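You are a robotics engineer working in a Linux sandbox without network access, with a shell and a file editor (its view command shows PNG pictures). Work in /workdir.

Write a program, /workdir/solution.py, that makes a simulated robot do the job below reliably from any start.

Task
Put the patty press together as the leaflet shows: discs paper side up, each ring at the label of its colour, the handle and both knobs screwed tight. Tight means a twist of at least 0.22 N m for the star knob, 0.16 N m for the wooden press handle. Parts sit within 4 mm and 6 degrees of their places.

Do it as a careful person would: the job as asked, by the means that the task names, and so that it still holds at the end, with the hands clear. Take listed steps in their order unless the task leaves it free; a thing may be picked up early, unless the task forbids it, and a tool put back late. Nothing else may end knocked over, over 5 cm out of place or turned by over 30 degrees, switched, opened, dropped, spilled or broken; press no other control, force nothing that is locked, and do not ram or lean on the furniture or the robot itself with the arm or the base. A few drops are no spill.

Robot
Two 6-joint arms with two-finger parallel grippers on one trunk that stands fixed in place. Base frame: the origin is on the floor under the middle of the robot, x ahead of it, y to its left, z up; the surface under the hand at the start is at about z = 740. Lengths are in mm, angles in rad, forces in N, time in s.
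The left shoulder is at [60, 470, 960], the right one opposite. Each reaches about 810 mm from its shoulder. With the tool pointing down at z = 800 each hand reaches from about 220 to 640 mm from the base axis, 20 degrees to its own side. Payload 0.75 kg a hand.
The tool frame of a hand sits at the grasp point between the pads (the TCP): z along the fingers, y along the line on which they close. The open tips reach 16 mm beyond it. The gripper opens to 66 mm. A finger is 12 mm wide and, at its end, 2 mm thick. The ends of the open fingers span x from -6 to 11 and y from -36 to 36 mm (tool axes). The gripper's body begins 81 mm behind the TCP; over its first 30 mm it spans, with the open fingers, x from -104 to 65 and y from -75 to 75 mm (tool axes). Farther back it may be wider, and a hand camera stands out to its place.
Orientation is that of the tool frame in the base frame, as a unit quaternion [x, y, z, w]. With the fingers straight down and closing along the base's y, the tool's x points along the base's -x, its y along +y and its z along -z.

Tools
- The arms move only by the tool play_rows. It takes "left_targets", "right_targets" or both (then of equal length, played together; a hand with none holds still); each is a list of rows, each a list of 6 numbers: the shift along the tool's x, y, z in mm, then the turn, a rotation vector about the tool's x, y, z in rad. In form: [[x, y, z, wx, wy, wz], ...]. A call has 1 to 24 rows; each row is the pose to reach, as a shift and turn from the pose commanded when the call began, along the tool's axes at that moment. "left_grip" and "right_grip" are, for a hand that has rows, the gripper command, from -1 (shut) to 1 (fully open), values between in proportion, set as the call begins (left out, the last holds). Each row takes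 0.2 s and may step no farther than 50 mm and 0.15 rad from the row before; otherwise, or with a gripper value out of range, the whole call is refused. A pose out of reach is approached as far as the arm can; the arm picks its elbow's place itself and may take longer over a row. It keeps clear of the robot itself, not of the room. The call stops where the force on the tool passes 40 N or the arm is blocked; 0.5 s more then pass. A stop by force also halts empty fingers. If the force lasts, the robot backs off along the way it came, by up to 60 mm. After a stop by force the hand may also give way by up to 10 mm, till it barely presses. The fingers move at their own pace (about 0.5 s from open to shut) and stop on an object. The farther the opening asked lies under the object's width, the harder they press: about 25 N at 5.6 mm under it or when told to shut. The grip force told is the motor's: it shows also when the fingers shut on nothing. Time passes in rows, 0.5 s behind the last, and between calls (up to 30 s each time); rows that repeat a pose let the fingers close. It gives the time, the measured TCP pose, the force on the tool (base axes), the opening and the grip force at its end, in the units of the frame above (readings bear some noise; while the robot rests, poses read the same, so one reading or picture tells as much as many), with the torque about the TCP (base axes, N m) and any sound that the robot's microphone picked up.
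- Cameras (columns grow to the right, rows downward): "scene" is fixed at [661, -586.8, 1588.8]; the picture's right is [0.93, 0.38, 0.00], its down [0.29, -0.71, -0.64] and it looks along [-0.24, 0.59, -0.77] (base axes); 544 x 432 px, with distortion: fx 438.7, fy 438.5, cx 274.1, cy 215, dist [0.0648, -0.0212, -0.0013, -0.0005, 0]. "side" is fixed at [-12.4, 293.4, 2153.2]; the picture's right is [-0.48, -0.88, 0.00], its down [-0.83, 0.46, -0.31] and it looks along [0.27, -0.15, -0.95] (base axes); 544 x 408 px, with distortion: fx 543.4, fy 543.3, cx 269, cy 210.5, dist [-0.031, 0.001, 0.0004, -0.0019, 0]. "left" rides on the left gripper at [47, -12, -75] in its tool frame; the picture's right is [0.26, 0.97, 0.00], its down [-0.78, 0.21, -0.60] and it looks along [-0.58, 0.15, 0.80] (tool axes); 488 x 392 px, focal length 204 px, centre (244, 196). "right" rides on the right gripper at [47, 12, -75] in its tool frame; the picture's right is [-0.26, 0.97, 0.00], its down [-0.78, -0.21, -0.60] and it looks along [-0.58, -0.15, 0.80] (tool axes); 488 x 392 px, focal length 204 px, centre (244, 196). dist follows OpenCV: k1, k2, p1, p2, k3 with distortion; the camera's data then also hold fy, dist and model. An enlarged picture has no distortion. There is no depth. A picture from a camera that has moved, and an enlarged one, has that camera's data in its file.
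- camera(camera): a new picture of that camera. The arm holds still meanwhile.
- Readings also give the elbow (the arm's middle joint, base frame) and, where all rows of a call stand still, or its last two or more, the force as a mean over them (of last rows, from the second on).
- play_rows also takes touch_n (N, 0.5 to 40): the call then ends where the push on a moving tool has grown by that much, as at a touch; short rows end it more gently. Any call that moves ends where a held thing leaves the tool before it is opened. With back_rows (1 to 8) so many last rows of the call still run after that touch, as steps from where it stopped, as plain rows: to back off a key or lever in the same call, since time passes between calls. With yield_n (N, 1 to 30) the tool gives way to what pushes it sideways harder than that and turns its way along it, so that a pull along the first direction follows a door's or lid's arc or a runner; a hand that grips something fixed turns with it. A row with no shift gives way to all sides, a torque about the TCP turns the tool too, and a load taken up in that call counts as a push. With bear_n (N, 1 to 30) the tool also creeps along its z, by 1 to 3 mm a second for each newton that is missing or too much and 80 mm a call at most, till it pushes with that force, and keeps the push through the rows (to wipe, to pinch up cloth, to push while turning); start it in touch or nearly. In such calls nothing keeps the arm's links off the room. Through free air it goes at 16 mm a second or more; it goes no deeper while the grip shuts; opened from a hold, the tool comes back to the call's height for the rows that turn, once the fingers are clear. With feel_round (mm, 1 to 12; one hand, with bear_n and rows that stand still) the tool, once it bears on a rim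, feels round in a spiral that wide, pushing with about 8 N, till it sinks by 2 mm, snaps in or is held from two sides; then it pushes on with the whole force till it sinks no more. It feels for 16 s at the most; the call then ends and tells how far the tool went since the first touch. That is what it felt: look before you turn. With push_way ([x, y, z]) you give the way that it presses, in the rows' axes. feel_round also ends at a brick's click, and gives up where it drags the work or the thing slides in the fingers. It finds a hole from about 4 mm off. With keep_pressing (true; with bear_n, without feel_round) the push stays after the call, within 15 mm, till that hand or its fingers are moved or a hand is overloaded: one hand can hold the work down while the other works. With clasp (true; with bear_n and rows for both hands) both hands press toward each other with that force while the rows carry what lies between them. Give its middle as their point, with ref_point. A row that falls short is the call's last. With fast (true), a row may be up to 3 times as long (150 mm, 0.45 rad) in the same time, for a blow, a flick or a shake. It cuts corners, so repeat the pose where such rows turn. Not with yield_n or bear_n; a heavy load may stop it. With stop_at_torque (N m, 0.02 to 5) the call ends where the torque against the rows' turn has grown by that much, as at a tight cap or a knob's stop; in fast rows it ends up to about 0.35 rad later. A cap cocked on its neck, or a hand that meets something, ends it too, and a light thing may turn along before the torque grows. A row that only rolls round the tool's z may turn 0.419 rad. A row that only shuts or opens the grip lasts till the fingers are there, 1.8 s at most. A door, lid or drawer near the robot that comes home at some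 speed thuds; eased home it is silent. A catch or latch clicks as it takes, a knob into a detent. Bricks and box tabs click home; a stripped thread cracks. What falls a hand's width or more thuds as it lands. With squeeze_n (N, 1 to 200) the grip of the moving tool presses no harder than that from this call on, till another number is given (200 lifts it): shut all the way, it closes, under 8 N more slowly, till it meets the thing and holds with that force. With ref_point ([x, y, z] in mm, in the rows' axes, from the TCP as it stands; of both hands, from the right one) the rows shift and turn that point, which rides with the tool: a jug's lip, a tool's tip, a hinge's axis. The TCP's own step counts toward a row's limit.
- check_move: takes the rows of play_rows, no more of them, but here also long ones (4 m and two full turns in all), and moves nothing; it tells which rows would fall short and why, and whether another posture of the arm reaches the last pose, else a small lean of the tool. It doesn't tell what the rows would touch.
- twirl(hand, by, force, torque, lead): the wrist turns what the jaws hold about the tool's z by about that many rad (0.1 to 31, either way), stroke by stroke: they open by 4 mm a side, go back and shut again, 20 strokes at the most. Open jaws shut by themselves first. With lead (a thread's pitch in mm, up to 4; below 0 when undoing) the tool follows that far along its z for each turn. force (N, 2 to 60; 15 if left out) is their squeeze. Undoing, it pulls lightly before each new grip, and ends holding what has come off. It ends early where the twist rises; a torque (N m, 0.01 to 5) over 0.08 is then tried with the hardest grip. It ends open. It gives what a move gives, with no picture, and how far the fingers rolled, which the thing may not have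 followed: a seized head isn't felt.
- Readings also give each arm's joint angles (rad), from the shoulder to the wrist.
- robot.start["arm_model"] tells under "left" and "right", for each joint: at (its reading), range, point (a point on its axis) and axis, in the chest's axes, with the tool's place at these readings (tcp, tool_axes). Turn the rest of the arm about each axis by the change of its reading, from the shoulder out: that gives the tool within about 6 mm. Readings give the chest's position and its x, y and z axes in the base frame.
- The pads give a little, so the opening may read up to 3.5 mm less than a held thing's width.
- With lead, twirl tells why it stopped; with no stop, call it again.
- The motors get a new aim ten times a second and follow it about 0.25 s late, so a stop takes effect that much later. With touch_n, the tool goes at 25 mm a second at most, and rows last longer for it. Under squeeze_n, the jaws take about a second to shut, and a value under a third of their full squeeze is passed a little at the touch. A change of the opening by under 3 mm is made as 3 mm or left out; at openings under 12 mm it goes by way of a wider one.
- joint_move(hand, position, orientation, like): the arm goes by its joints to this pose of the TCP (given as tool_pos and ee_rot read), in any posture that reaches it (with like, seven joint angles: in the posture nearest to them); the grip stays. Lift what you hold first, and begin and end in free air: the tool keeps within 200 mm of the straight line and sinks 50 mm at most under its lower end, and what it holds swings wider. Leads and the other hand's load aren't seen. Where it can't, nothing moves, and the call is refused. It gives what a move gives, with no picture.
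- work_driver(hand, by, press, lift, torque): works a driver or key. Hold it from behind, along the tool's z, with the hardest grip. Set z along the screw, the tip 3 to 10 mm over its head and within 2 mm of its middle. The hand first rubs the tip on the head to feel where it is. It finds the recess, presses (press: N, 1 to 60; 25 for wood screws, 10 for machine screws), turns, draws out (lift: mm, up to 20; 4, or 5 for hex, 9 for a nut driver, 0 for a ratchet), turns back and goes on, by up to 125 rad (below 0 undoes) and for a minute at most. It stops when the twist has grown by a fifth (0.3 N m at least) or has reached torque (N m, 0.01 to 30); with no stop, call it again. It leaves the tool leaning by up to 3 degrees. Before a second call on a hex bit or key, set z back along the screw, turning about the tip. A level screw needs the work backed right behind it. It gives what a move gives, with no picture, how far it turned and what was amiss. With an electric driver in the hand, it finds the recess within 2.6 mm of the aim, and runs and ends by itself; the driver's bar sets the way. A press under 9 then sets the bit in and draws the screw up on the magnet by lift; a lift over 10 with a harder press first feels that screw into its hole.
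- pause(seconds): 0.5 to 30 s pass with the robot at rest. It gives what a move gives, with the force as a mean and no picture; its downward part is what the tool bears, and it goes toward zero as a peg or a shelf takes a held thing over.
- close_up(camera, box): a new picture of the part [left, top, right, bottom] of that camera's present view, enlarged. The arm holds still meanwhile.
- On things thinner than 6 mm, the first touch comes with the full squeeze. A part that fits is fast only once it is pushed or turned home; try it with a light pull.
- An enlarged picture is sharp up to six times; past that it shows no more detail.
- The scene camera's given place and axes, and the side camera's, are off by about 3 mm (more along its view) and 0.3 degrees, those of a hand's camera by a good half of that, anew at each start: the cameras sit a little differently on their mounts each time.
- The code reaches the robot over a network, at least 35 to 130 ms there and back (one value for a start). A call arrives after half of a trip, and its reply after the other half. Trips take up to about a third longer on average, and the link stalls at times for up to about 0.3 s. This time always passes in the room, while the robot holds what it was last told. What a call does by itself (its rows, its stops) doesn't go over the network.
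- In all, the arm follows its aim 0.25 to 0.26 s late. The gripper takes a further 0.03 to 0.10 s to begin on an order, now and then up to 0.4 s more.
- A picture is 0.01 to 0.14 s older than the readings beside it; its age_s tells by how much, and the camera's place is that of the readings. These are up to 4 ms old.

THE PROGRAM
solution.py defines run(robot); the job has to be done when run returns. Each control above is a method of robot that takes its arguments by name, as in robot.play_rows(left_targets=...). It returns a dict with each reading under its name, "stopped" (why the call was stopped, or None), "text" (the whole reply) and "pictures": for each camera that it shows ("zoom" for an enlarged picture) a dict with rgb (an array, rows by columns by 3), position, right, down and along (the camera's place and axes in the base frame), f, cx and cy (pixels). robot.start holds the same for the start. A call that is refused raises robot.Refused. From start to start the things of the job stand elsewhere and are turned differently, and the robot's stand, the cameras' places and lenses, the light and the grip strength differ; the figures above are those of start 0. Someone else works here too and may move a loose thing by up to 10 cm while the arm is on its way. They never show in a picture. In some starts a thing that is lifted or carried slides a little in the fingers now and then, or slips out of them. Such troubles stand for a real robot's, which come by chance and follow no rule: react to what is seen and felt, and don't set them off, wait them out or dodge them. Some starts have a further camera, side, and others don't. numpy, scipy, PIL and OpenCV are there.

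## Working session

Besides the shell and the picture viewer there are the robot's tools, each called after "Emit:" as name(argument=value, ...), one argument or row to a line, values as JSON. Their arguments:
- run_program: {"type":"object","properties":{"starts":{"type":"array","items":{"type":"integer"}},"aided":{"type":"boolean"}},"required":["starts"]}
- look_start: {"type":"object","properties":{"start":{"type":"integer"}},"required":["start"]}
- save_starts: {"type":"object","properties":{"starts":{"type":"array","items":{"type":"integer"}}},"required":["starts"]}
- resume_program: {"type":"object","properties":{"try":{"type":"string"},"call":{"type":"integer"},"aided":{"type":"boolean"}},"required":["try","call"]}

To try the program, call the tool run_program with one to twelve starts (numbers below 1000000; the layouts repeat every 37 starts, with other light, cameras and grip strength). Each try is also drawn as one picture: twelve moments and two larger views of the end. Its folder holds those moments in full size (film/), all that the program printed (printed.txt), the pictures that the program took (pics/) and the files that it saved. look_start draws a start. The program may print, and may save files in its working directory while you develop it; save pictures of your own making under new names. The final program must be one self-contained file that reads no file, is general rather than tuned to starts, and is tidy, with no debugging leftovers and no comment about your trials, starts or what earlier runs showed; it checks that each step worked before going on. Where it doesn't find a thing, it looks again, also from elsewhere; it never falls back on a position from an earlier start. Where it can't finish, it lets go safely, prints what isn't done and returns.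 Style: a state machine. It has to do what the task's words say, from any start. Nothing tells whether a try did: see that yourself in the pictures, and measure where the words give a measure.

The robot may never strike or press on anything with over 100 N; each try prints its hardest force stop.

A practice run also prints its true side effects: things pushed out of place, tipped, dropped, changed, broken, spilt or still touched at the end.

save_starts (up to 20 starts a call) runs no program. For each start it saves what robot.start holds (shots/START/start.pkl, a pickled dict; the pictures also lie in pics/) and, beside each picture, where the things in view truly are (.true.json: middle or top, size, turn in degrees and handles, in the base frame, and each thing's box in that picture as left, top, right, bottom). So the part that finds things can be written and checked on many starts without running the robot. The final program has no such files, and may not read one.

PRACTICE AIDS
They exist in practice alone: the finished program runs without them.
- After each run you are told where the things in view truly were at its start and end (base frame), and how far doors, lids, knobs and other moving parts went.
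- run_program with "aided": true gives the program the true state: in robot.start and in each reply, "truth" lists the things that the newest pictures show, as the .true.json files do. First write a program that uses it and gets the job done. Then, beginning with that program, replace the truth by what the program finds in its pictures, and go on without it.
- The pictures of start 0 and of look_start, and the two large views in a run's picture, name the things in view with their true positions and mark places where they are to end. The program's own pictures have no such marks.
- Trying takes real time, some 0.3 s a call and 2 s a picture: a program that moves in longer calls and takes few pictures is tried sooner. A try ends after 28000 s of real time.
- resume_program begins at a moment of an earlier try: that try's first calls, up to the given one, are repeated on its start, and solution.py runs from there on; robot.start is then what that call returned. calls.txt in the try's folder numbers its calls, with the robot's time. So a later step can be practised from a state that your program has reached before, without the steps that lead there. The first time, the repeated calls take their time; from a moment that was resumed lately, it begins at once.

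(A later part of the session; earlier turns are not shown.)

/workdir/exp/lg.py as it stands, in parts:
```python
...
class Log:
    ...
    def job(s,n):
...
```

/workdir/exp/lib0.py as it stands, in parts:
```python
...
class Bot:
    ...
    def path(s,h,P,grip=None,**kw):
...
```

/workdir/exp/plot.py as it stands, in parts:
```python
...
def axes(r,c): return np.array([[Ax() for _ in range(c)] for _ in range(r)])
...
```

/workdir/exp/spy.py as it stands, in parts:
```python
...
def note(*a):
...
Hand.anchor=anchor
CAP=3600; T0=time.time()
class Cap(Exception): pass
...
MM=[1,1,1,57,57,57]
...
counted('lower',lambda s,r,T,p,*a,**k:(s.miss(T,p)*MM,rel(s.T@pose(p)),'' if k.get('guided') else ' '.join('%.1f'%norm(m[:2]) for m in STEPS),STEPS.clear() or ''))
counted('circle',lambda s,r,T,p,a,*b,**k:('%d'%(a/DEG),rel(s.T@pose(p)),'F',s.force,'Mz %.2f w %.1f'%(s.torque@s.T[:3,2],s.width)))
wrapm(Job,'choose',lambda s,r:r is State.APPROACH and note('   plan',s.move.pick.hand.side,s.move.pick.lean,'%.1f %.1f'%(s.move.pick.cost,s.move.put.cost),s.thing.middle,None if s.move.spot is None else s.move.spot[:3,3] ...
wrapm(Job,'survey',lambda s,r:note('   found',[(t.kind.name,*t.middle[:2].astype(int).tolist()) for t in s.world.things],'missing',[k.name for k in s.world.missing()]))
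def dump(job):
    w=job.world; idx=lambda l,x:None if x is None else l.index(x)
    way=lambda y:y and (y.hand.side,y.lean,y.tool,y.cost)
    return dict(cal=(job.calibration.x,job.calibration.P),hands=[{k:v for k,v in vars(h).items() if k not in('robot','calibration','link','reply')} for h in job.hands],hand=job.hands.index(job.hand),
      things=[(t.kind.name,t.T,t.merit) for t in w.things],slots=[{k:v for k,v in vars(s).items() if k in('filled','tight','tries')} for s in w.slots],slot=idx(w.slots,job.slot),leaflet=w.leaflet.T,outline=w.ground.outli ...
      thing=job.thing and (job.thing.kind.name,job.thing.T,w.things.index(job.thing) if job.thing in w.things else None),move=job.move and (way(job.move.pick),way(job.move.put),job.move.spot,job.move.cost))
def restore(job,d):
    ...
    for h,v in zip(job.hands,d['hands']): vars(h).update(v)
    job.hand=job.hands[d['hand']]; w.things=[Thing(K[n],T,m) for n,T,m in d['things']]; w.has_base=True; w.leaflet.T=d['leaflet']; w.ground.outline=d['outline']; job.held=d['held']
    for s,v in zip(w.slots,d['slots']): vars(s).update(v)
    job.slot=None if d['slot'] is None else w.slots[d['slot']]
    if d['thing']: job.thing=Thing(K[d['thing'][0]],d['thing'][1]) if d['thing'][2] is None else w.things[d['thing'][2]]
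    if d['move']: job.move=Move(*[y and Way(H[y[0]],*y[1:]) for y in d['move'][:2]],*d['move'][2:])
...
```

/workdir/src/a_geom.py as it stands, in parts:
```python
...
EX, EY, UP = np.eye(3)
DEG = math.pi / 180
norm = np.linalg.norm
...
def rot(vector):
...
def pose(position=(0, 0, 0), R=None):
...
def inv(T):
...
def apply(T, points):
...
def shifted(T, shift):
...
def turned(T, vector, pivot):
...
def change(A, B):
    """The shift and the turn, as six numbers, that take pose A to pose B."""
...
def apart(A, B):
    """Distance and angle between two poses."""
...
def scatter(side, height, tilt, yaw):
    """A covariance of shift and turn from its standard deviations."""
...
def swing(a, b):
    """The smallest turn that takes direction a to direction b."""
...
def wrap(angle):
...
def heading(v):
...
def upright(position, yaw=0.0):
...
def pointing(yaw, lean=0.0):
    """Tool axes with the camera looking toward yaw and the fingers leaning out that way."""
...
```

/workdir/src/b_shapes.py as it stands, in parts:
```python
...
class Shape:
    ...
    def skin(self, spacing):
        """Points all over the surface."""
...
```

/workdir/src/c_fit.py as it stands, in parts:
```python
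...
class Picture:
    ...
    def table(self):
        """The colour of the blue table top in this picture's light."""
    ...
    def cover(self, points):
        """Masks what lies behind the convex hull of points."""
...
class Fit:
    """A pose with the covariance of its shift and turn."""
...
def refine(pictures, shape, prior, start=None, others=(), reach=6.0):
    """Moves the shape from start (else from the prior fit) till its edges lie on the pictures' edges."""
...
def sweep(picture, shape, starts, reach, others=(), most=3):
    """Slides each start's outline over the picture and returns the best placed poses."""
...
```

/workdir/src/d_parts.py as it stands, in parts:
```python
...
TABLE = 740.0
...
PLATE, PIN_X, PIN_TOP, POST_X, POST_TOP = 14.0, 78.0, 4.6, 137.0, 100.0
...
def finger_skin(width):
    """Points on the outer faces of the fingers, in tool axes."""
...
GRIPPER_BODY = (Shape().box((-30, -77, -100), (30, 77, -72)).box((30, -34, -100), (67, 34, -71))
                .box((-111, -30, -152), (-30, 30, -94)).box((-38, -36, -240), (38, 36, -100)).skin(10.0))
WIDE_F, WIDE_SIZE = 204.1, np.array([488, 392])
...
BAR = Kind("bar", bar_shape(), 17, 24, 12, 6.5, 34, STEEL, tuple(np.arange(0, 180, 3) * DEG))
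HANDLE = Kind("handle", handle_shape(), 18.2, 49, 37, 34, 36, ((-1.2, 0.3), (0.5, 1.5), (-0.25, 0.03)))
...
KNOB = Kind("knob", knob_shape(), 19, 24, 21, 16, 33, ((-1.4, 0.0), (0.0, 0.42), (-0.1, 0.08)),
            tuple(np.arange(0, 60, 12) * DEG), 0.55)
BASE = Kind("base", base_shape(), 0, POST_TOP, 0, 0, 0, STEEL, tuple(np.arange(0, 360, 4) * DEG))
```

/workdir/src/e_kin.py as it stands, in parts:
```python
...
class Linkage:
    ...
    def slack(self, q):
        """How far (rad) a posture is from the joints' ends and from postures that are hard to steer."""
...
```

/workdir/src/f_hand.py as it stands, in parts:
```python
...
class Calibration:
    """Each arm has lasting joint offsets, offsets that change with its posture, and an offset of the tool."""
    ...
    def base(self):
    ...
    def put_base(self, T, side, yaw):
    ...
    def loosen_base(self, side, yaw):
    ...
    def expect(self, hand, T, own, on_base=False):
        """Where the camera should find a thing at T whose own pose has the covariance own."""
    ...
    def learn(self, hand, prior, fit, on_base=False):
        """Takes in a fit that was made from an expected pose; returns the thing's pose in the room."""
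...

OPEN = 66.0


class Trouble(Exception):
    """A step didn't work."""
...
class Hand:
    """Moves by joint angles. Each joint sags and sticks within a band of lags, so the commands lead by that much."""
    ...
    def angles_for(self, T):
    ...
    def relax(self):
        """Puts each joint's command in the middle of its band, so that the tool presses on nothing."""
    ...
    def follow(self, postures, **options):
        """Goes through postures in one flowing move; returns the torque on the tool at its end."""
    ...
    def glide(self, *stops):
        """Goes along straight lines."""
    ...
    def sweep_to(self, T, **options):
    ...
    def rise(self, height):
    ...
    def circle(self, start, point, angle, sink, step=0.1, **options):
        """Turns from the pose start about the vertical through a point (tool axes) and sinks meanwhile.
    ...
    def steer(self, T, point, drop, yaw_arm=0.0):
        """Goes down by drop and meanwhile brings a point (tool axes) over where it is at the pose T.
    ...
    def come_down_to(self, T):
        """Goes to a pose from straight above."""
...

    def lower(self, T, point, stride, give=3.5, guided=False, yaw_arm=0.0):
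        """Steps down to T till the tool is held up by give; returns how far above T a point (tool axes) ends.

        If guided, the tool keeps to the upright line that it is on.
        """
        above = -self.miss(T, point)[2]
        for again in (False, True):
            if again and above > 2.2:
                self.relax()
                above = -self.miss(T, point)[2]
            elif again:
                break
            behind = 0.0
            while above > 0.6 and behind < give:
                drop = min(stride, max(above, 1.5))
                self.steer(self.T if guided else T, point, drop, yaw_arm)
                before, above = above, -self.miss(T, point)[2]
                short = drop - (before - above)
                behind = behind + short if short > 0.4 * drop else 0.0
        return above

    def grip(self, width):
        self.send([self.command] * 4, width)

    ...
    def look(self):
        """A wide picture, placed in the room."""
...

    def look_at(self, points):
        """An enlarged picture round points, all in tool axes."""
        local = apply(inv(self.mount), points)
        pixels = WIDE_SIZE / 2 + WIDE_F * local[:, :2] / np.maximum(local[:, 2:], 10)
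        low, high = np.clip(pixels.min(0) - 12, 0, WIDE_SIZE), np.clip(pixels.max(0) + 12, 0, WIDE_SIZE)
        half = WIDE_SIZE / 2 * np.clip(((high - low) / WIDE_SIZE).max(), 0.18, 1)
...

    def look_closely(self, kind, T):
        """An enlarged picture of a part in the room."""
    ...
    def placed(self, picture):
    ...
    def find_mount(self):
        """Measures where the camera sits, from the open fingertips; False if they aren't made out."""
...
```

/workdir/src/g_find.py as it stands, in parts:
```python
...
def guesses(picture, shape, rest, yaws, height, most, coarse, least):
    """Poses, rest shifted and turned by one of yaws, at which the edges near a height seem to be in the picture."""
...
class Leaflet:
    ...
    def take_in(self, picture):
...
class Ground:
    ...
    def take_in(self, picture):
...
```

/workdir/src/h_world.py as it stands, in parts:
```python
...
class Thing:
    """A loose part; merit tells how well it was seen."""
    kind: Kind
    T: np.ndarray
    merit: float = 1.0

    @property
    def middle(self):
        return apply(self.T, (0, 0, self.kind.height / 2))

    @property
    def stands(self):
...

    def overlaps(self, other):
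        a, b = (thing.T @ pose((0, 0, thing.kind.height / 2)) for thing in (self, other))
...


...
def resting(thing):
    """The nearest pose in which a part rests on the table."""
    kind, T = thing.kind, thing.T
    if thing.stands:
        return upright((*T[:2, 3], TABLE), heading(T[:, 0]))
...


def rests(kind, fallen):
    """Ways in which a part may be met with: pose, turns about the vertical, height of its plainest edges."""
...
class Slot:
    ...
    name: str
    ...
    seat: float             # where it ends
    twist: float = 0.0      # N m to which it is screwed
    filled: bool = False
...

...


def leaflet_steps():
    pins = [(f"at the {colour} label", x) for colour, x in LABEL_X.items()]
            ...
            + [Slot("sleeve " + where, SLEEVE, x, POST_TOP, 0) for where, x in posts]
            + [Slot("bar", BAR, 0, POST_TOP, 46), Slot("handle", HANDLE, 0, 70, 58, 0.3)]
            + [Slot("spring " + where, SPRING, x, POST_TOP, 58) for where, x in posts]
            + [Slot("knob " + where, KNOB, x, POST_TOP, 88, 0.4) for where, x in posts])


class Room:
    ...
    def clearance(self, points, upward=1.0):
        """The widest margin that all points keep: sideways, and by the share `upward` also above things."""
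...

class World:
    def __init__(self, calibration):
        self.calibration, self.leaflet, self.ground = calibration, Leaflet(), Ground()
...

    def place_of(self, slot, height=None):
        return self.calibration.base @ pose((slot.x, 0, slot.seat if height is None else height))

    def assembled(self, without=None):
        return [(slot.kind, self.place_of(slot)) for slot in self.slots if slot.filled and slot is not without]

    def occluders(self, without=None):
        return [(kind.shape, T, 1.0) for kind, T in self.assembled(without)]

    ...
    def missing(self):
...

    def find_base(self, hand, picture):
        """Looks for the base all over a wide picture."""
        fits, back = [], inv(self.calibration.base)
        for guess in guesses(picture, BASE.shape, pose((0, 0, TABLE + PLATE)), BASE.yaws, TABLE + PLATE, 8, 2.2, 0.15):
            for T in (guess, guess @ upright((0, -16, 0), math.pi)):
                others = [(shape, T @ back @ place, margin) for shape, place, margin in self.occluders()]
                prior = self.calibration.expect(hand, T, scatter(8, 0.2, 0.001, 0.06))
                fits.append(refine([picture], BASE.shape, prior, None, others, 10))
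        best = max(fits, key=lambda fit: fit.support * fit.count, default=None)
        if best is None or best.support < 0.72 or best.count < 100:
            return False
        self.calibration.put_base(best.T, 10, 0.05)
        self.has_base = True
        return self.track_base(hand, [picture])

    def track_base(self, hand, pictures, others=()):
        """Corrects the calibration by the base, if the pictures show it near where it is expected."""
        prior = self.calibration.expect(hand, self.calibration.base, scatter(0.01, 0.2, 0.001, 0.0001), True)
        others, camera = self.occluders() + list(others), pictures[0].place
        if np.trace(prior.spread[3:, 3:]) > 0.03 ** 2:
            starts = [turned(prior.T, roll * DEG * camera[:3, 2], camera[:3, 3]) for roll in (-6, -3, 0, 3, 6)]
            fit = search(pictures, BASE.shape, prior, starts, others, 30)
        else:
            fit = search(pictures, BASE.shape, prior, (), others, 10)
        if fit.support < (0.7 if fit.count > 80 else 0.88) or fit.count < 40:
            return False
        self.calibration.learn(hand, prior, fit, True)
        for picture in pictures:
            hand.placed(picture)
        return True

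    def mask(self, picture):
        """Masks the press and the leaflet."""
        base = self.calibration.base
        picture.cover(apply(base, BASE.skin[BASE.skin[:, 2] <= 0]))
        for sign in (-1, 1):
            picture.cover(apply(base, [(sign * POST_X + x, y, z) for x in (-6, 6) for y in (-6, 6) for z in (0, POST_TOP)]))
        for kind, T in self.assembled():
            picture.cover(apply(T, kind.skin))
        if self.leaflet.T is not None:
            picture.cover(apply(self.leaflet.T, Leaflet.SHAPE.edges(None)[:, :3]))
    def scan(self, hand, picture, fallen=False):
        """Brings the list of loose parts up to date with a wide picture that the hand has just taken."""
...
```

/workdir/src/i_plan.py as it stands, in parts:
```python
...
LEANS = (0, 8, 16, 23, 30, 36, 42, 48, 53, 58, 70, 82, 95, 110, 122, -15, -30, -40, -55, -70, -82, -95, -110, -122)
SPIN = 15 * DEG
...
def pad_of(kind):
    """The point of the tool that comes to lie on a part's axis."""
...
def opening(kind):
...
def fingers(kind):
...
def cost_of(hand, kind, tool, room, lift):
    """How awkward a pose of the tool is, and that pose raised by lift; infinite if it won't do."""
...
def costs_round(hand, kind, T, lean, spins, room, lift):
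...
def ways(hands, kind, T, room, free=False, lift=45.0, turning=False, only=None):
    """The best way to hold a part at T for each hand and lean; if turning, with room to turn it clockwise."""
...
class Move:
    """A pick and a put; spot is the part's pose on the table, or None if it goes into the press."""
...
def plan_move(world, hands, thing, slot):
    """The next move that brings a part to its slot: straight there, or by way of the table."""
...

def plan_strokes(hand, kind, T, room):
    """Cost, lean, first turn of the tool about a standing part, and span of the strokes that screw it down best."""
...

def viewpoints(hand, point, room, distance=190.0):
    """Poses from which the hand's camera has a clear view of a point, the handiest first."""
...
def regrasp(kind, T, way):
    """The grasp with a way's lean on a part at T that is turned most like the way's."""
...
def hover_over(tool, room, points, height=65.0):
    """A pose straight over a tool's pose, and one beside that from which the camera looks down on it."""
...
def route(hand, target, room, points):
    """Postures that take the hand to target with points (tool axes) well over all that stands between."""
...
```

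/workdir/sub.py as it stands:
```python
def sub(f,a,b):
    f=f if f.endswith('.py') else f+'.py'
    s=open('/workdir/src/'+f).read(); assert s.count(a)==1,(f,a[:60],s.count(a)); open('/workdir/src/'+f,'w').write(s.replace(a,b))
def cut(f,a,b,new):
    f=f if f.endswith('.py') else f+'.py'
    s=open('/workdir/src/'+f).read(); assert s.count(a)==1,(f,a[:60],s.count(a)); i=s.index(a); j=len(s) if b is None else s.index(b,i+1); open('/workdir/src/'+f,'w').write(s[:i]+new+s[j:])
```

```bash
cd /workdir && cat > tmp/ed.py <<'E'
import sys; sys.path.insert(0,'/workdir')
from sub import *
cut('f_hand','    def lower(','    def grip(','''    def lower(self, T, point, stride, give=3.5, guided=False, yaw_arm=0.0):
        """Steps down to T till the tool is held up by give; returns how far above T a point (tool axes) ends.

        If guided, the tool keeps to the upright line that it is on. Held up early, it eases off and tries once more.
        """
        for eased in (False, True):
            above, behind = -self.miss(T, point)[2], 0.0
            while above > 0.6 and behind < give:
                drop = min(stride, max(above, 1.5))
                self.steer(self.T if guided else T, point, drop, yaw_arm)
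                before, above = above, -self.miss(T, point)[2]
                short = drop - (before - above)
                behind = behind + short if short > 0.4 * drop else 0.0
            if above < DOWN or eased:
                return above
            self.relax()

''')
sub('f_hand','OPEN = 66.0\n','OPEN = 66.0\nDOWN = 2.2      # so little above its aim, a tool counts as down\n')
# world
sub('h_world','''    """A loose part; merit tells how well it was seen."""
    kind: Kind
    T: np.ndarray
    merit: float = 1.0
''','''    """A loose part."""
    kind: Kind
    T: np.ndarray
    merit: float = 1.0          # how well it was seen
    home: np.ndarray = None     # for a part that lies askew on the press, its former pose on the table
''')
sub('h_world','''    """The nearest pose in which a part rests on the table."""
    kind, T = thing.kind, thing.T
''','''    """The nearest pose in which a part rests."""
    kind, T = thing.kind, thing.T
    if thing.home is not None:
        return T
''')
cut('h_world','    twist: float = 0.0 ','def leaflet_steps','''    twist: float = 0.0      # N m from which it is tight, if it is screwed
    height: float = None    # where the part is; None while the place is empty
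    aside: tuple = (0, 0)   # how far the place lies from its middle, for the play of the bar
    tight: bool = False

    @property
    def filled(self):
        return self.height is not None

    @property
    def done(self):
        return self.filled and (self.tight or not self.twist)


''')
sub('h_world','70, 58, 0.3)','70, 58, 0.16)')
sub('h_world','POST_TOP, 88, 0.4)','POST_TOP, 88, 0.22)')
sub('h_world','class World:\n','''class Sight(Enum):
    SEEN = auto()
    HIDDEN = auto()     # too little of the thing's place is in view
    MISSED = auto()     # the place is in view, but the thing isn't


class World:
''')
cut('h_world','    def place_of','    def occluders','''    def place_of(self, slot, height=None):
        return self.calibration.base @ pose(np.r_[slot.aside, slot.seat if height is None else height] + slot.x * EX)

    def assembled(self, without=None):
        return [(slot.kind, self.place_of(slot, slot.height)) for slot in self.slots
                if slot.filled and slot is not without]

''')
cut('h_world','    def find_base','    def mask','''    def find_base(self, hand, picture):
        """Looks for the base all over a wide picture; True if it is found."""
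        fits, back = [], inv(self.calibration.base)
        for guess in guesses(picture, BASE.shape, pose((0, 0, TABLE + PLATE)), BASE.yaws, TABLE + PLATE, 8, 2.2, 0.15):
            for T in (guess, guess @ upright((0, -16, 0), math.pi)):
                others = [(shape, T @ back @ place, margin) for shape, place, margin in self.occluders()]
                prior = self.calibration.expect(hand, T, scatter(8, 0.2, 0.001, 0.06))
                fits.append(refine([picture], BASE.shape, prior, None, others, 10))
        best = max(fits, key=lambda fit: fit.support * fit.count, default=None)
        if best is None or best.support < 0.72 or best.count < 100:
            return False
        self.calibration.put_base(best.T, 10, 0.05)
        self.has_base = True
        return self.track_base(hand, [picture]) is Sight.SEEN

    def track_base(self, hand, pictures, others=()):
        """Corrects the calibration by the base, if the pictures show it near where it is expected."""
        prior = self.calibration.expect(hand, self.calibration.base, scatter(0.01, 0.2, 0.001, 0.0001), True)
        others, camera = self.occluders() + list(others), pictures[0].place
        if np.trace(prior.spread[3:, 3:]) > 0.03 ** 2:
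            starts = [turned(prior.T, roll * DEG * camera[:3, 2], camera[:3, 3]) for roll in (-6, -3, 0, 3, 6)]
            fit, least = search(pictures, BASE.shape, prior, starts, others, 30), 50
        else:
            fit, least = search(pictures, BASE.shape, prior, (), others, 10), 20
        if fit.support < (0.7 if fit.count > 80 else 0.88) or fit.count < least:
            return Sight.MISSED if fit.count > 100 * fit.support else Sight.HIDDEN
        self.calibration.learn(hand, prior, fit, True)
        for picture in pictures:
            hand.placed(picture)
        return Sight.SEEN

    def track_stud(self, hand, pictures, others):
        """Measures where the bar holds its stud, for the handle."""
        bar, handle = (slot for slot in self.slots if slot.kind in (BAR, HANDLE))
        prior = self.calibration.expect(hand, self.place_of(bar), scatter(0.7, 0.3, 0.003, 0.005), True)
        fit = search(pictures, BAR.shape, prior, (), self.occluders(bar) + others, 5)
        if fit.support > 0.75 and fit.count > 40:
            T = self.calibration.learn(hand, prior, fit, True)
            bar.aside = handle.aside = np.clip(apply(inv(self.calibration.base), T[:3, 3])[:2], -2, 2)

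    def find_on_press(self, hand, slot):
        """The pose of a slot's part, if an enlarged picture shows it in or near its place."""
        kind, others = slot.kind, self.occluders(slot)
        heights = np.linspace(slot.seat, slot.entry, 2 + int(slot.entry - slot.seat) // 14)
        places = [self.place_of(slot, height) for height in heights]
        picture = hand.placed(hand.look_at(np.vstack([apply(inv(hand.T) @ T, kind.skin) for T in places]), 45))
        fits = [search([picture], kind.shape, Fit(T, scatter(1.5, 3, 0.02, 0.3)), spins(kind, T), others, 6)
                for T in places]
        best = max(fits, key=lambda fit: fit.support)
        tilts = np.array([(0, 0, 0), (1, 0, 0), (-1, 0, 0), (0, 1, 0), (0, -1, 0)]) * (0.06 if kind is BAR else 0.2)
        for T in sweep(picture, kind.shape, [T @ pose(R=rot(tilt)) for T in places for tilt in tilts],
                       40 * picture.f / WIDE_F, others, 8):
            fit = search([picture], kind.shape, Fit(T, scatter(4, 6, 0.15, 0.3)), spins(kind, T), others, 4)
            if fit.support > best.support + 0.08 and fit.count > 50:
                best = fit
        return best.T if best.support > kind.sure and best.count > 25 else None

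    def height_in(self, slot, T):
        """The height at which a part at T sits in a slot; None if it doesn't."""
        off = inv(self.place_of(slot)) @ T
        highest = slot.entry - slot.seat - 1 if slot.twist else 3.2
        if norm(off[:2, 3]) > 3.2 or off[2, 3] > highest or off[2, 2] < math.cos(5.5 * DEG):
            return None
        return slot.seat + max(0.0, off[2, 3]) * (slot.twist > 0)

''')
sub('f_hand','''    def look_at(self, points):
        """An enlarged picture round points, all in tool axes."""''','''    def look_at(self, points, border=12):
        """An enlarged picture round points, all in tool axes."""''')
sub('f_hand','np.clip(pixels.min(0) - 12, 0, WIDE_SIZE), np.clip(pixels.max(0) + 12, 0, WIDE_SIZE)','np.clip([pixels.min(0) - border, pixels.max(0) + border], 0, WIDE_SIZE)')
E
./py tmp/ed.py
cat > src/j_job.py <<'E'


# ---------------------------------------------------------------------------
# The job
# ---------------------------------------------------------------------------

class State(Enum):
    SURVEY = auto()     # look over the table with both hands' cameras
    CHOOSE = auto()     # take the leaflet's next step and plan a move for it
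    SEARCH = auto()     # look for a missing part from other places
    APPROACH = auto()   # go over the part and see that it is still there
    GRASP = auto()
    CARRY = auto()
    INSERT = auto()
    SET_DOWN = auto()   # put the part on the table, for the other hand or another grip
    SCREW = auto()
    VERIFY = auto()     # see that the part sits in its place
    RECOVER = auto()    # get clear after trouble
    INSPECT = auto()    # see how the press stands after trouble
    FINISH = auto()     # let go, draw back and tell what isn't done
    END = auto()


PARK = (310, 480, 1020, 0, 0)
LOOKOUTS = ((360, 170, 960, -15, 18), (400, 120, 960, -42, -5), (420, 270, 970, -20, -18), (380, 400, 970, 0, -22))
MORE_LOOKOUTS = ((380, 90, 960, -55, 40), (330, 260, 1000, -25, 25), (380, 300, 1020, -10, 5))
NUDGES = ((0, 0), (0, 0), (1.3, 0), (-1.3, 0), (0, 1.3), (0, -1.3))     # aims for the tries to put a part in
PITCH, STOP_TWIST = 1.5, 0.35
MOST = {"troubles": 8, "moves": 14, "searches": 2}                      # in one step


def station(hand, x, y, z, yaw, lean):
    """A pose that is given for the left hand, mirrored for the right one."""
    sign = 1 if hand.side == "left" else -1
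    return pose((x, sign * y, z), pointing(sign * yaw * DEG, lean * DEG))


class Job:
    def __init__(self, robot):
        self.robot, self.calibration = robot, Calibration()
        self.hands = [Hand(robot, side, self.calibration) for side in ("right", "left")]
        self.world = World(self.calibration)
        self.hand = self.hands[0]                       # the one at work; the other is parked
        self.slot = self.thing = self.move = None       # the step, its part and the plan for it
        self.held = None                                # the part's pose in tool axes while it is held
        self.doubt = False                              # whether the press may not be as it is thought to be
        self.spent = Counter()                          # in this step, of what MOST limits

    def run(self):
        state = State.SURVEY
        while state is not State.END:
            try:
                state = getattr(self, state.name.lower())()
            except (Trouble, self.robot.Refused) as trouble:
                print(f"{state.name.lower()} ({self.slot.name if self.slot else 'start'}): {trouble}")
                self.spent["troubles"] += 1
                if state is State.FINISH:
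                    return
                hopeless = self.slot is None or self.spent["troubles"] > MOST["troubles"] + 2
                state = State.FINISH if hopeless else State.RECOVER

    # -- Moving ------------------------------------------------------------

    def outline(self):
        """Points of the working hand and what it holds, in tool axes."""
        load = [] if self.held is None else [apply(self.held, self.thing.kind.skin)]
        return np.vstack([GRIPPER_BODY, finger_skin(self.hand.width), *load])

    def travel(self, target):
        self.hand.follow(route(self.hand, target, self.world.room(), self.outline()))

    def work_with(self, hand):
        if hand is not self.hand:
            self.travel(station(self.hand, *PARK))
            self.hand = hand

    def holds(self):
        return self.held is not None and abs(self.hand.width - self.thing.kind.width) < 7

    def take_hold(self, kind):
        self.hand.grip(0)
        self.hand.relax()
        if abs(self.hand.width - kind.width) > 7:
            raise Trouble(f"the fingers haven't got the {kind.name}")

    def let_go(self):
        """Opens the fingers and goes up to where the camera looks down on the part."""
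        hand = self.hand
        hand.grip(np.clip(hand.width + 13, 30, OPEN))
        self.held = None
        hand.glide(*hover_over(hand.T, self.world.room(), self.outline()))

    def lift_out(self, height):
        """Raises the held part to a height over its place's entry, if it is lower."""
        gap = self.world.place_of(self.slot, self.slot.entry + height)[2, 3] - (self.hand.T @ self.held)[2, 3]
        if gap > 1:
            self.hand.rise(gap)

    def goal(self, height):
        """The pose that the held part is to have at a height over where it first meets its place."""
        if self.move.spot is not None:
            return shifted(self.move.spot, height * UP)
        return self.world.place_of(self.slot, self.slot.entry + height)

    def tool_for(self, goal):
        """The planned pose of the tool, corrected so that the held part comes to lie at goal."""
        R = self.move.put.tool[:3, :3]
        R = rot(swing(R @ self.held[:3, 2], goal[:3, 2])) @ R
        if self.thing.kind is BAR:
            R = rot(wrap(2 * (heading(goal[:, 0]) - heading(R @ self.held[:3, 0]))) / 2 * UP) @ R
        return pose(goal[:3, 3] - R @ self.held[:3, 3], R)

    # -- Looking -----------------------------------------------------------

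    def load(self):
        """What the hand holds, as something that hides other things."""
        return [] if self.held is None else [(self.thing.kind.shape, self.hand.T @ self.held, 2.0)]

    def look_round(self, fallen=False):
        """Takes a wide picture and notes what it shows of the base and the loose parts."""
        hand, picture = self.hand, self.hand.look()
        self.world.track_base(hand, [picture], self.load())
        if self.held is not None:
            picture.cover(apply(hand.T @ self.held, self.thing.kind.skin))
        self.world.scan(hand, picture, fallen)

    def see_base(self, pictures=None):
        """Measures where the base is, from a wide picture and any enlarged ones; False if it is hidden."""
        hand, world = self.hand, self.world
        pictures = pictures or [hand.look()]
        sight = world.track_base(hand, pictures, self.load())
        if sight is not Sight.MISSED:
            return sight is Sight.SEEN
        self.calibration.loosen_base(5, 0.03)
        if world.track_base(hand, pictures[:1], self.load()) is Sight.SEEN or world.find_base(hand, pictures[0]):
            return True
        self.doubt = True
        raise Trouble("the base isn't where it was")

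    def locate(self, kind, T, own, slot=None):
        """A part's pose from an enlarged picture; own is the covariance of where it was thought to be."""
        hand = self.hand
        prior = self.calibration.expect(hand, T, own, slot is not None)
        fit = search([hand.look_closely(kind, T)], kind.shape, prior, spins(kind, T), self.world.occluders(slot), 8)
        if fit.support < kind.sure or fit.count < 25:
            raise Trouble(f"the {kind.name} isn't seen where it should be")
        return self.calibration.learn(hand, prior, fit, slot is not None)

    def see_held(self, target=()):
        """Measures how the part sits in the fingers; returns the picture, which also shows the target's points."""
        hand, kind = self.hand, self.thing.kind
        if not self.holds():
            raise Trouble(f"the {kind.name} isn't in the fingers")
        picture = hand.look_at(np.vstack([apply(self.held, kind.skin), *(apply(inv(hand.T), p) for p in target)]), 18)
        others = [(shape, inv(hand.T) @ T, margin) for shape, T, margin in self.world.occluders()]
        fit = search([picture], kind.shape, Fit(self.held, scatter(1.2, 1.2, 0.03, 0.03)), (), others, 5)
        if fit.support < kind.sure + 0.2:
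            slid = find_slid(picture, kind, self.held, others)
            fit = slid if slid.support > max(fit.support + 0.1, kind.sure) and slid.count > fit.count else fit
        if fit.support < 0.45:
            raise Trouble(f"the {kind.name} isn't made out in the fingers")
        self.held = fit.T
        return hand.placed(picture)

    def line_up(self, height):
        """Brings the held part to a height over its place and measures both from there."""
        hand, kind = self.hand, self.thing.kind
        for _ in range(3):
            self.check_hold()
            hand.come_down_to(self.tool_for(self.goal(height)))
            close = self.see_held([apply(self.goal(-8), kind.skin[kind.skin[:, 2] < 1])])
            pictures = [hand.look(), close]
            self.see_base(pictures)
            if kind is HANDLE:
                self.world.track_stud(hand, pictures, self.load())
            miss = hand.miss(self.tool_for(self.goal(height)), self.held[:3, 3])
            if norm(miss[:2]) < 4 and norm(miss[3:]) < 0.05:
                return

    def check_hold(self):
        """Sees to it that a part that has slid in the fingers can still be put in."""
        slot, tool = self.slot, self.tool_for(self.world.place_of(self.slot))
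        if (apart(tool, self.move.put.tool) > (8, 0.12)).any() and np.isinf(
                cost_of(self.hand, slot.kind, tool, self.world.room(), slot.entry - slot.seat + 12)):
            raise Trouble(f"the {slot.kind.name} has slid too far in the fingers")

    # -- States ------------------------------------------------------------

    def survey(self):
        world = self.world
        for hand in self.hands:
            hand.relax()
            hand.sweep_to(station(hand, *PARK), width=OPEN)
        for lookouts in (LOOKOUTS, MORE_LOOKOUTS):
            for hand in self.hands:
                for lookout in lookouts:
                    hand.sweep_to(station(hand, *lookout))
                    hand.measured = hand.measured or hand.find_mount()
                    picture = hand.look()
                    if world.has_base:
                        world.track_base(hand, [picture])
                    else:
                        world.find_base(hand, picture)
                    world.ground.take_in(picture)
                    world.leaflet.take_in(picture)
                    world.scan(hand, picture)
                hand.sweep_to(station(hand, *PARK))
            if world.has_base and world.leaflet.T is not None:
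                return State.CHOOSE
        raise Trouble("the base or the leaflet isn't found")

    def choose(self):
        world = self.world
        if self.spent["troubles"] > MOST["troubles"] or self.spent["moves"] > MOST["moves"]:
            return State.FINISH
        if self.doubt:
            return State.INSPECT
        slot = next((slot for slot in world.slots if not slot.done), None)
        if slot is None:
            return State.FINISH
        if slot is not self.slot:
            self.slot, self.spent = slot, Counter()
            for hand in self.hands:
                hand.failures.clear()
        self.spent["moves"] += 1
        if slot.filled:
            return State.SCREW
        things = [thing for thing in world.things if thing.kind is slot.kind]
        things = [thing for thing in things if thing.home is not None] or things
        plans = [(plan_move(world, self.hands, thing, slot), thing) for thing in things]
        move, thing = min(plans, key=lambda plan: plan[0].cost, default=(Move(), None))
        if np.isinf(move.cost) or (slot.kind in world.missing() and not self.spent["searches"]):
            return State.SEARCH if self.spent["searches"] < MOST["searches"] else State.FINISH
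        self.move, self.thing = move, thing
        return State.APPROACH

    def search(self):
        world, kind = self.world, self.slot.kind
        self.spent["searches"] += 1
        known = sum(thing.kind is kind for thing in world.things)
        low, high = world.ground.outline.min(0), world.ground.outline.max(0)
        points = [np.array([x, y, TABLE]) for x in np.linspace(low[0] + 50, high[0] - 130, 3)
                  for y in np.linspace(low[1] + 60, high[1] - 60, 6)]
        while points:
            point = points.pop(np.argmin([norm(point - self.hand.T[:3, 3]) for point in points]))
            hand = min(self.hands, key=lambda h: norm(point - h.link.shoulder))
            views = viewpoints(hand, point, world.room())
            if views:
                self.work_with(hand)
                self.travel(views[min(len(views), self.spent["searches"]) - 1])
                self.look_round(fallen=True)
            if sum(thing.kind is kind for thing in world.things) > known:
                self.spent["searches"] = 0
                break
        return State.CHOOSE

    def approach(self):
        pick, thing = self.move.pick, self.thing
        self.work_with(pick.hand)
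        self.hand.grip(opening(thing.kind))
        planned = thing.middle
        self.travel(hover_over(pick.tool, self.world.room(), self.outline())[1])
        self.look_round(fallen=not thing.stands)
        if thing not in self.world.things or norm(thing.middle - planned) > 10:
            return State.CHOOSE
        pick.tool = regrasp(thing.kind, thing.T, pick)
        if np.isinf(cost_of(self.hand, thing.kind, pick.tool, self.world.room(thing), 30)):
            return State.CHOOSE
        return State.GRASP

    def grasp(self):
        hand, thing, kind, pick = self.hand, self.thing, self.thing.kind, self.move.pick
        pad, loose = pad_of(kind), 0.004 if thing.stands and thing.home is None else 0.03
        gap = apply(thing.T, kind.skin)[:, 2].max() + 7 - apply(pick.tool, fingers(kind))[:, 2].min()
        for _ in range(3):
            hand.come_down_to(shifted(pick.tool, gap * UP))
            thing.T = self.locate(kind, resting(thing), scatter(4, 100 * loose, loose, 0.2))
            pick.tool = regrasp(kind, resting(thing), pick)
            miss = hand.miss(pick.tool, pad)
            if norm(miss[:2]) < 4 and norm(miss[3:]) < 0.06:
                break
        if hand.lower(pick.tool, pad, 4.0) > 3:
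            raise Trouble("the fingers don't get down beside the " + kind.name)
        self.take_hold(kind)
        self.world.things.remove(thing)
        self.held = inv(hand.T) @ thing.T
        self.held[1, 3] -= apply(self.held, kind.grip * UP)[1]
        hand.rise(32)
        if thing.home is not None:
            self.lift_out(18)
        self.see_held()
        return State.CARRY

    def carry(self):
        if self.move.spot is not None:
            self.travel(self.tool_for(self.goal(70)))
            self.see_held()
            self.look_round()
            return State.SET_DOWN
        hand, room, across = self.hand, self.world.room(), self.calibration.base[:3, 1]
        over = self.tool_for(self.goal(70 if self.slot.entry < 50 else 40))
        beside = [shifted(over, way * np.sign(across[0]) * across + 10 * UP) for way in (-65, 65)]
        beside = [T for T in beside if hand.link.slack(hand.angles_for(T)) > 0.03
                  and room.clearance(apply(T, self.outline())) >= 8]
        for T in beside + [over] if self.thing.kind in (BAR, HANDLE) else [over] + beside:
            self.travel(T)
            self.see_held()
            if self.see_base():
                if T is not over:
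                    self.travel(self.tool_for(self.goal(70 if self.slot.entry < 50 else 40)))
                return State.INSERT
        raise Trouble("the base is hidden from the camera")

    def insert(self):
        hand, slot, kind = self.hand, self.slot, self.thing.kind
        depth = 4 if slot.twist else slot.entry - slot.seat
        for nudge in NUDGES:
            self.line_up(10)
            foot, mouth = self.held[:3, 3], self.goal(-min(depth, 5)) @ pose((*nudge, 0))
            above = hand.lower(self.tool_for(mouth), foot, 2.0, yaw_arm=POST_X * (kind is BAR))
            if above < DOWN and depth > 5:
                above = hand.lower(self.tool_for(self.goal(-depth)), foot, min(10.0, depth / 4), 6.0, guided=True)
            self.calibration.loosen_base(0.5, 0.003)
            hand.relax()
            if above < DOWN:
                break
            self.lift_out(18)
            self.see_held()
        else:
            raise Trouble(f"the {kind.name} doesn't go in")
        if slot.twist:
            hand.circle(hand.T, foot, -40 * DEG, 1.5)
        slot.height = slot.entry - 5 if slot.twist else slot.seat
        self.let_go()
        return State.SCREW if slot.twist else State.VERIFY

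    def set_down(self):
        hand, kind = self.hand, self.thing.kind
        hand.come_down_to(self.tool_for(self.goal(14)))
        self.see_held()
        hand.lower(self.tool_for(self.goal(-1)), self.held[:3, 3], 2.5)
        hand.relax()
        self.thing = Thing(kind, resting(Thing(kind, hand.T @ self.held)))
        self.world.things.append(self.thing)
        self.let_go()
        return State.CHOOSE

    def screw(self):
        """Turns the part down stroke by stroke, till it is at its seat and takes more twist than is asked."""
        slot, kind, world = self.slot, self.slot.kind, self.world
        room, pad = world.room(), pad_of(kind)
        plans = [plan_strokes(hand, kind, world.place_of(slot), room) for hand in self.hands]
        strokes = min(plans, key=lambda plan: plan.cost + (plan.hand is not self.hand))
        if np.isinf(strokes.cost):
            raise Trouble(f"no hand can turn the {kind.name}")
        self.work_with(hand := strokes.hand)
        hand.grip(opening(kind))
        T = world.place_of(slot, slot.height)
        self.travel(hover_over(upright(T[:3, 3], strokes.first) @ grasp(kind, strokes.lean), room, self.outline(), 45)[1])
        heights, running, firm, at = [], [], 0, None
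        while firm < 2:
            self.see_base()
            T = self.locate(kind, T, scatter(0.6, 1.5 if heights else 4, 0.01, 0.3), slot)
            heights.append(T[2, 3] - self.calibration.base[2, 3])
            slot.height = float(np.clip(heights[-1], slot.seat, slot.entry))
            seated = heights[-1] < slot.seat + 2
            if fallen(heights, 6 if seated else 10) < 0.5:
                if seated:
                    break       # the fingers slip at their full grip, which takes more twist than is asked
                hand.failures[strokes.lean] += 1
                raise Trouble(f"the {kind.name} doesn't go down on its thread")
            back = (strokes.first - heading(T[:, 0]) + 8 * DEG) % (60 * DEG) - 8 * DEG if kind is KNOB else 0.0
            start, span = strokes.first - back, strokes.span - back
            tool = upright(world.place_of(slot, slot.height)[:3, 3], start) @ grasp(kind, strokes.lean)
            if at is None:
                hand.come_down_to(shifted(tool, 6 * UP))
            else:
                turn = (start - at + 0.5) % (2 * math.pi) - 0.5
                hand.circle(turned(tool, -turn * UP, apply(tool, pad)), pad, turn, -4, 0.125)
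            hand.lower(tool, pad, 2.5)
            press = 4.0 if fallen(heights, 3) < 0.4 and not seated else 1.5
            turn, twist = self.stroke(span, press, 0.05 if heights[-1] < slot.seat + 1.5 else 0.11)
            if seated:
                firm = firm + 1 if twist - np.median(running or [STOP_TWIST]) > slot.twist else 0
            elif np.isfinite(twist):
                running.append(twist)
            hand.grip(opening(kind))
            at, T = start - turn, T @ upright((0, 0, -PITCH * turn / (2 * math.pi)), -turn)
        slot.tight = True
        self.let_go()
        return State.VERIFY

    def stroke(self, span, press, step):
        """Takes the part and turns it clockwise; returns the angle and the last twist, infinite at a firm stop."""
        hand, kind = self.hand, self.slot.kind
        self.take_hold(kind)
        begin = hand.T
        try:
            twist = hand.circle(begin, pad_of(kind), -span, press + PITCH * span / (2 * math.pi), step,
                                stop_at_torque=STOP_TWIST)
        except Stopped as stop:
            if "torque" not in str(stop):
                raise
            twist = math.inf
        self.calibration.loosen_base(0.5, 0.003)
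        return (heading(begin[:, 1]) - heading(hand.T[:, 1]) + 0.3) % (2 * math.pi) - 0.3, twist

    def verify(self):
        slot, world = self.slot, self.world
        self.see_base()
        T = self.locate(slot.kind, world.place_of(slot), scatter(1.5, 2, 0.03, 0.02 if slot.kind is BAR else 0.3), slot)
        if world.height_in(slot, T) is None:
            raise Trouble(f"the {slot.kind.name} doesn't sit in its place")
        return State.CHOOSE

    def recover(self):
        """Takes a held part back to where it was picked up; else gets clear and looks round."""
        hand, world, thing = self.hand, self.world, self.thing
        hand.relax()
        if self.move is not None and not self.slot.filled:
            hand.failures[self.move.pick.lean] += 1
        if self.holds() and not self.slot.filled:
            if self.move.spot is None:
                self.lift_out(18)
            self.move = plan_return(world, thing, self.move.pick)
            return State.CARRY
        self.doubt = self.doubt or self.held is not None or self.slot.filled
        self.let_go()
        if thing in world.things:
            world.things.remove(thing)
            self.doubt = self.doubt or thing.home is not None
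        self.look_round(fallen=True)
        return State.CHOOSE

    def inspect(self):
        """Looks down on the step's place, for the base and for a part that lies in that place or askew on it."""
        slot, world, room = self.slot, self.world, self.world.room()
        place = world.place_of(slot)[:3, 3]
        views = [(hand, tool) for hand in sorted(self.hands, key=lambda hand: hand is not self.hand)
                 for tool in viewpoints(hand, place, room)[:4]]
        for hand, tool in views[self.spent["inspections"] % 2::2][:3]:
            self.work_with(hand)
            self.travel(tool)
            self.spent["inspections"] += 1
            T = world.find_on_press(hand, slot) if self.see_base() else None
            if T is not None:
                slot.height = world.height_in(slot, T)
                if not slot.filled:
                    slot.tight = False
                    world.things.append(Thing(slot.kind, T, home=self.thing.table_pose))
                break
            self.look_round(fallen=True)
            if not slot.filled and slot.kind not in world.missing():
                break
        self.doubt = False
        return State.CHOOSE

    def finish(self):
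        hand, undone = self.hand, [slot.name for slot in self.world.slots if not slot.done]
        print("Not done: " + ", ".join(undone) if undone else "The press is put together.")
        if self.slot is None:
            return State.END
        if self.holds():
            hand.lower(shifted(hand.T, (TABLE - hand.T[2, 3]) * UP), self.held[:3, 3], 5.0, guided=True)
            hand.relax()
        if hand.width < 28 or self.held is not None:
            self.let_go()
        self.travel(station(hand, *PARK))
        return State.END


def fallen(heights, strokes):
    """How far a part has gone down in so many last strokes; infinite if there were fewer."""
    return heights[-1 - strokes] - heights[-1] if len(heights) > strokes else math.inf


def run(robot):
    Job(robot).run()
E
cat > tmp/ed.py <<'E'
import sys; sys.path.insert(0,'/workdir')
from sub import *
sub('j_job','if fallen(heights, 6','if descent(heights, 6'); sub('j_job','4.0 if fallen(heights','4.0 if descent(heights'); sub('j_job','def fallen(heights','def descent(heights')
sub('h_world','''    def overlaps(self, other):''','''    @property
    def table_pose(self):
        return resting(self) if self.home is None else self.home

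    def overlaps(self, other):''')
cut('i_plan','def plan_strokes','def viewpoints','''def plan_return(world, thing, pick):
    """The move that takes a held part back to where it last rested on the table."""
    if thing.home is None:
        return Move(pick, pick, thing.table_pose)
    for way in ways([pick.hand], thing.kind, thing.home, world.room(), True, only={(pick.hand, pick.lean)}).values():
        return Move(pick, way, thing.home)
    raise Trouble(f"there is no place to put the {thing.kind.name} down")


@dataclass
class Strokes:
    """How a hand screws a part down: from the turn `first` about the part, by span at a time."""
    hand: Hand
    lean: float = 0.0
    first: float = 0.0
    span: float = 0.0
    cost: float = math.inf


def plan_strokes(hand, kind, T, room):
    spins, best = np.arange(0, 2 * math.pi - 0.01, SPIN), Strokes(hand)
    for lean in [lean for lean in LEANS if 0 <= lean <= 50]:
        tools, costs = costs_round(hand, kind, upright(T[:3, 3]), lean, spins, room, 5.0)
        rolls = [hand.angles_for(tool)[5] for tool in tools]
        for first in range(len(spins)):
            worst = costs[first]
            for count in range(1, 17):
                worst = max(worst, costs[first - count])
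                if not np.isfinite(worst) or abs(rolls[first - count] - rolls[first - count + 1]) > 1:
                    break
                cost = worst + 20 / count + 1.5 * hand.failures[lean]
                if count >= (6 if kind is KNOB else 4) and cost < best.cost:
                    best = Strokes(hand, lean, spins[first], count * SPIN, cost)
    return best


''')
s=open('/workdir/src/h_world.py').read()+'''

def find_slid(picture, kind, held, others):
    """The best fit of a part that may have slid and swung between the pads; all in tool axes."""
    pad, sliding = np.array([2.0, 0, 9]), np.diag(np.square([4, 0.5, 4, 0.02, 0.12, 0.02]))
    swung = [turned(held, angle * DEG * EY, pad) for angle in range(-40, 41, 8)]
    starts = [shifted(T, depth * UP) for T in swung for depth in (-5, 0, 6)]
    fits = [refine([picture], kind.shape, Fit(T, sliding), None, others, 10)
            for T in sweep(picture, kind.shape, starts, 18 * picture.f / WIDE_F, others, 6)]
    return max(fits, key=lambda fit: fit.count, default=Fit(held, sliding))
'''
open('/workdir/src/h_world.py','w').write(s)
E
./py tmp/ed.py
python3 - <<'E'
s=open('/workdir/exp/spy.py').read()
s=s.replace("things=[(t.kind.name,t.T,t.merit) for t in w.things]","things=[(t.kind.name,t.T,t.merit,t.home) for t in w.things],doubt=job.doubt,spent=dict(job.spent)")
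s=s.replace("if k in('filled','tight','tries')","if k in('height','tight','aside')")
s=s.replace("w.things=[Thing(K[n],T,m) for n,T,m in d['things']];","w.things=[Thing(K[n],*r) for n,*r in d['things']]; job.doubt=d.get('doubt',False); job.spent=Counter(d.get('spent',{}));")
s=s.replace("for s,v in zip(w.slots,d['slots']): vars(s).update(v)","""for s,v in zip(w.slots,d['slots']):
        if v.pop('filled',False): s.height=s.seat
        vars(s).update(v)""")
s=s.replace("'F',s.force,'Mz %.2f w %.1f'%(s.torque@s.T[:3,2],s.width)","'Mz %.2f w %.1f'%(r,s.width)")
s=s.replace("CAP=3600;","CAP=8400;")
s=s.replace("def dump(job):","""_ps=plan_strokes
def plan_strokes(*a):
    r=_ps(*a); note('   strokes',r.hand.side,r.lean,'first %d span %d cost %.1f'%(r.first/DEG,r.span/DEG,r.cost)); return r
_fs=find_slid
def find_slid(p,k,h,o):
    r=_fs(p,k,h,o); note('   slid? sup %.2f n %d'%(r.support,r.count),change(h,r.T)*MM); return r
def dump(job):""")
open('/workdir/exp/spy.py','w').write(s)
E
./mk spy && cat > exp/t49.py <<'E'
from lg import *
import time
for r,n in (('026_start3',749),('026_start7',1096)):
    L=Log(r); job=L.job(n); t=time.time(); job.slot=None; st=job.choose(); print(st,time.time()-t, job.move and (job.move.pick.lean,job.move.cost,job.move.spot is None))
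    for s in job.world.slots[12:]:
        if s.twist: print(s.name,[(p.hand.side,p.lean,round(p.span/DEG),round(p.cost,1)) for p in (plan_strokes(h,s.kind,job.world.place_of(s),job.world.room()) for h in job.hands)])
E
./py exp/t49.py
```

```text
State.APPROACH 0.7658631801605225 (58, np.float64(12.244815925656727), True)
handle [('right', 48, 60, np.float64(8.3)), ('left', 42, 75, np.float64(5.9))]
knob on the red side's post [('right', 0.0, 0, inf), ('left', 30, 120, np.float64(3.6))]
knob on the green side's post [('right', 30, 105, np.float64(3.7)), ('left', 0.0, 0, inf)]
State.SCREW 1.9073486328125e-05 (-40, np.float64(4.042029402598628), True)
handle [('right', 36, 120, np.float64(4.4)), ('left', 36, 105, np.float64(4.8))]
knob on the red side's post [('right', 0.0, 0, inf), ('left', 0, 240, np.float64(1.9))]
knob on the green side's post [('right', 0, 225, np.float64(1.9)), ('left', 0.0, 0, inf)]
```

```bash
cd /workdir && cat > tmp/ed.py <<'E'
import sys; sys.path.insert(0,'/workdir')
from sub import *
sub('j_job','''        if slot.twist:
            hand.circle(hand.T, foot, -40 * DEG, 1.5)
        slot.height = slot.entry - 5 if slot.twist else slot.seat
''','''        if not self.holds():
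            raise Trouble(f"the {kind.name} isn't in the fingers")
        slot.height = slot.entry - 5 if slot.twist else slot.seat
        if slot.twist:
            hand.circle(hand.T, foot, -40 * DEG, 1.5)
''')
sub('j_job','''        if fit.support < 0.45:
            raise Trouble(f"the {kind.name} isn't made out in the fingers")
        self.held = fit.T
''','''        if fit.support > 0.45:
            self.held = fit.T
        elif self.move.spot is None:
            raise Trouble(f"the {kind.name} isn't made out in the fingers")
''')
sub('j_job','if hand.width < 28 or self.held is not None:','if hand.squeeze > 2 or self.held is not None:')
cut('j_job','''        if self.spent["troubles"] > MOST["troubles"] or self.spent["moves"]''','''        self.spent["moves"] += 1''','''        slot = self.slot if self.doubt else next((slot for slot in world.slots if not slot.done), None)
        if slot is None:
            return State.FINISH
        if slot is not self.slot:
            self.slot, self.spent = slot, Counter()
            for hand in self.hands:
                hand.failures.clear()
        if self.spent["troubles"] > MOST["troubles"] or self.spent["moves"] > MOST["moves"]:
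            return State.FINISH
        if self.doubt:
            return State.INSPECT
''')
E
./py tmp/ed.py; ./mk spy; ./py -m pyflakes solution.py 2>&1 | head; ./py exp/t49.py | head -1
```

```text
python3.13: No module named pyflakes
State.APPROACH 0.7861447334289551 (58, np.float64(12.244815925656727), True)
```

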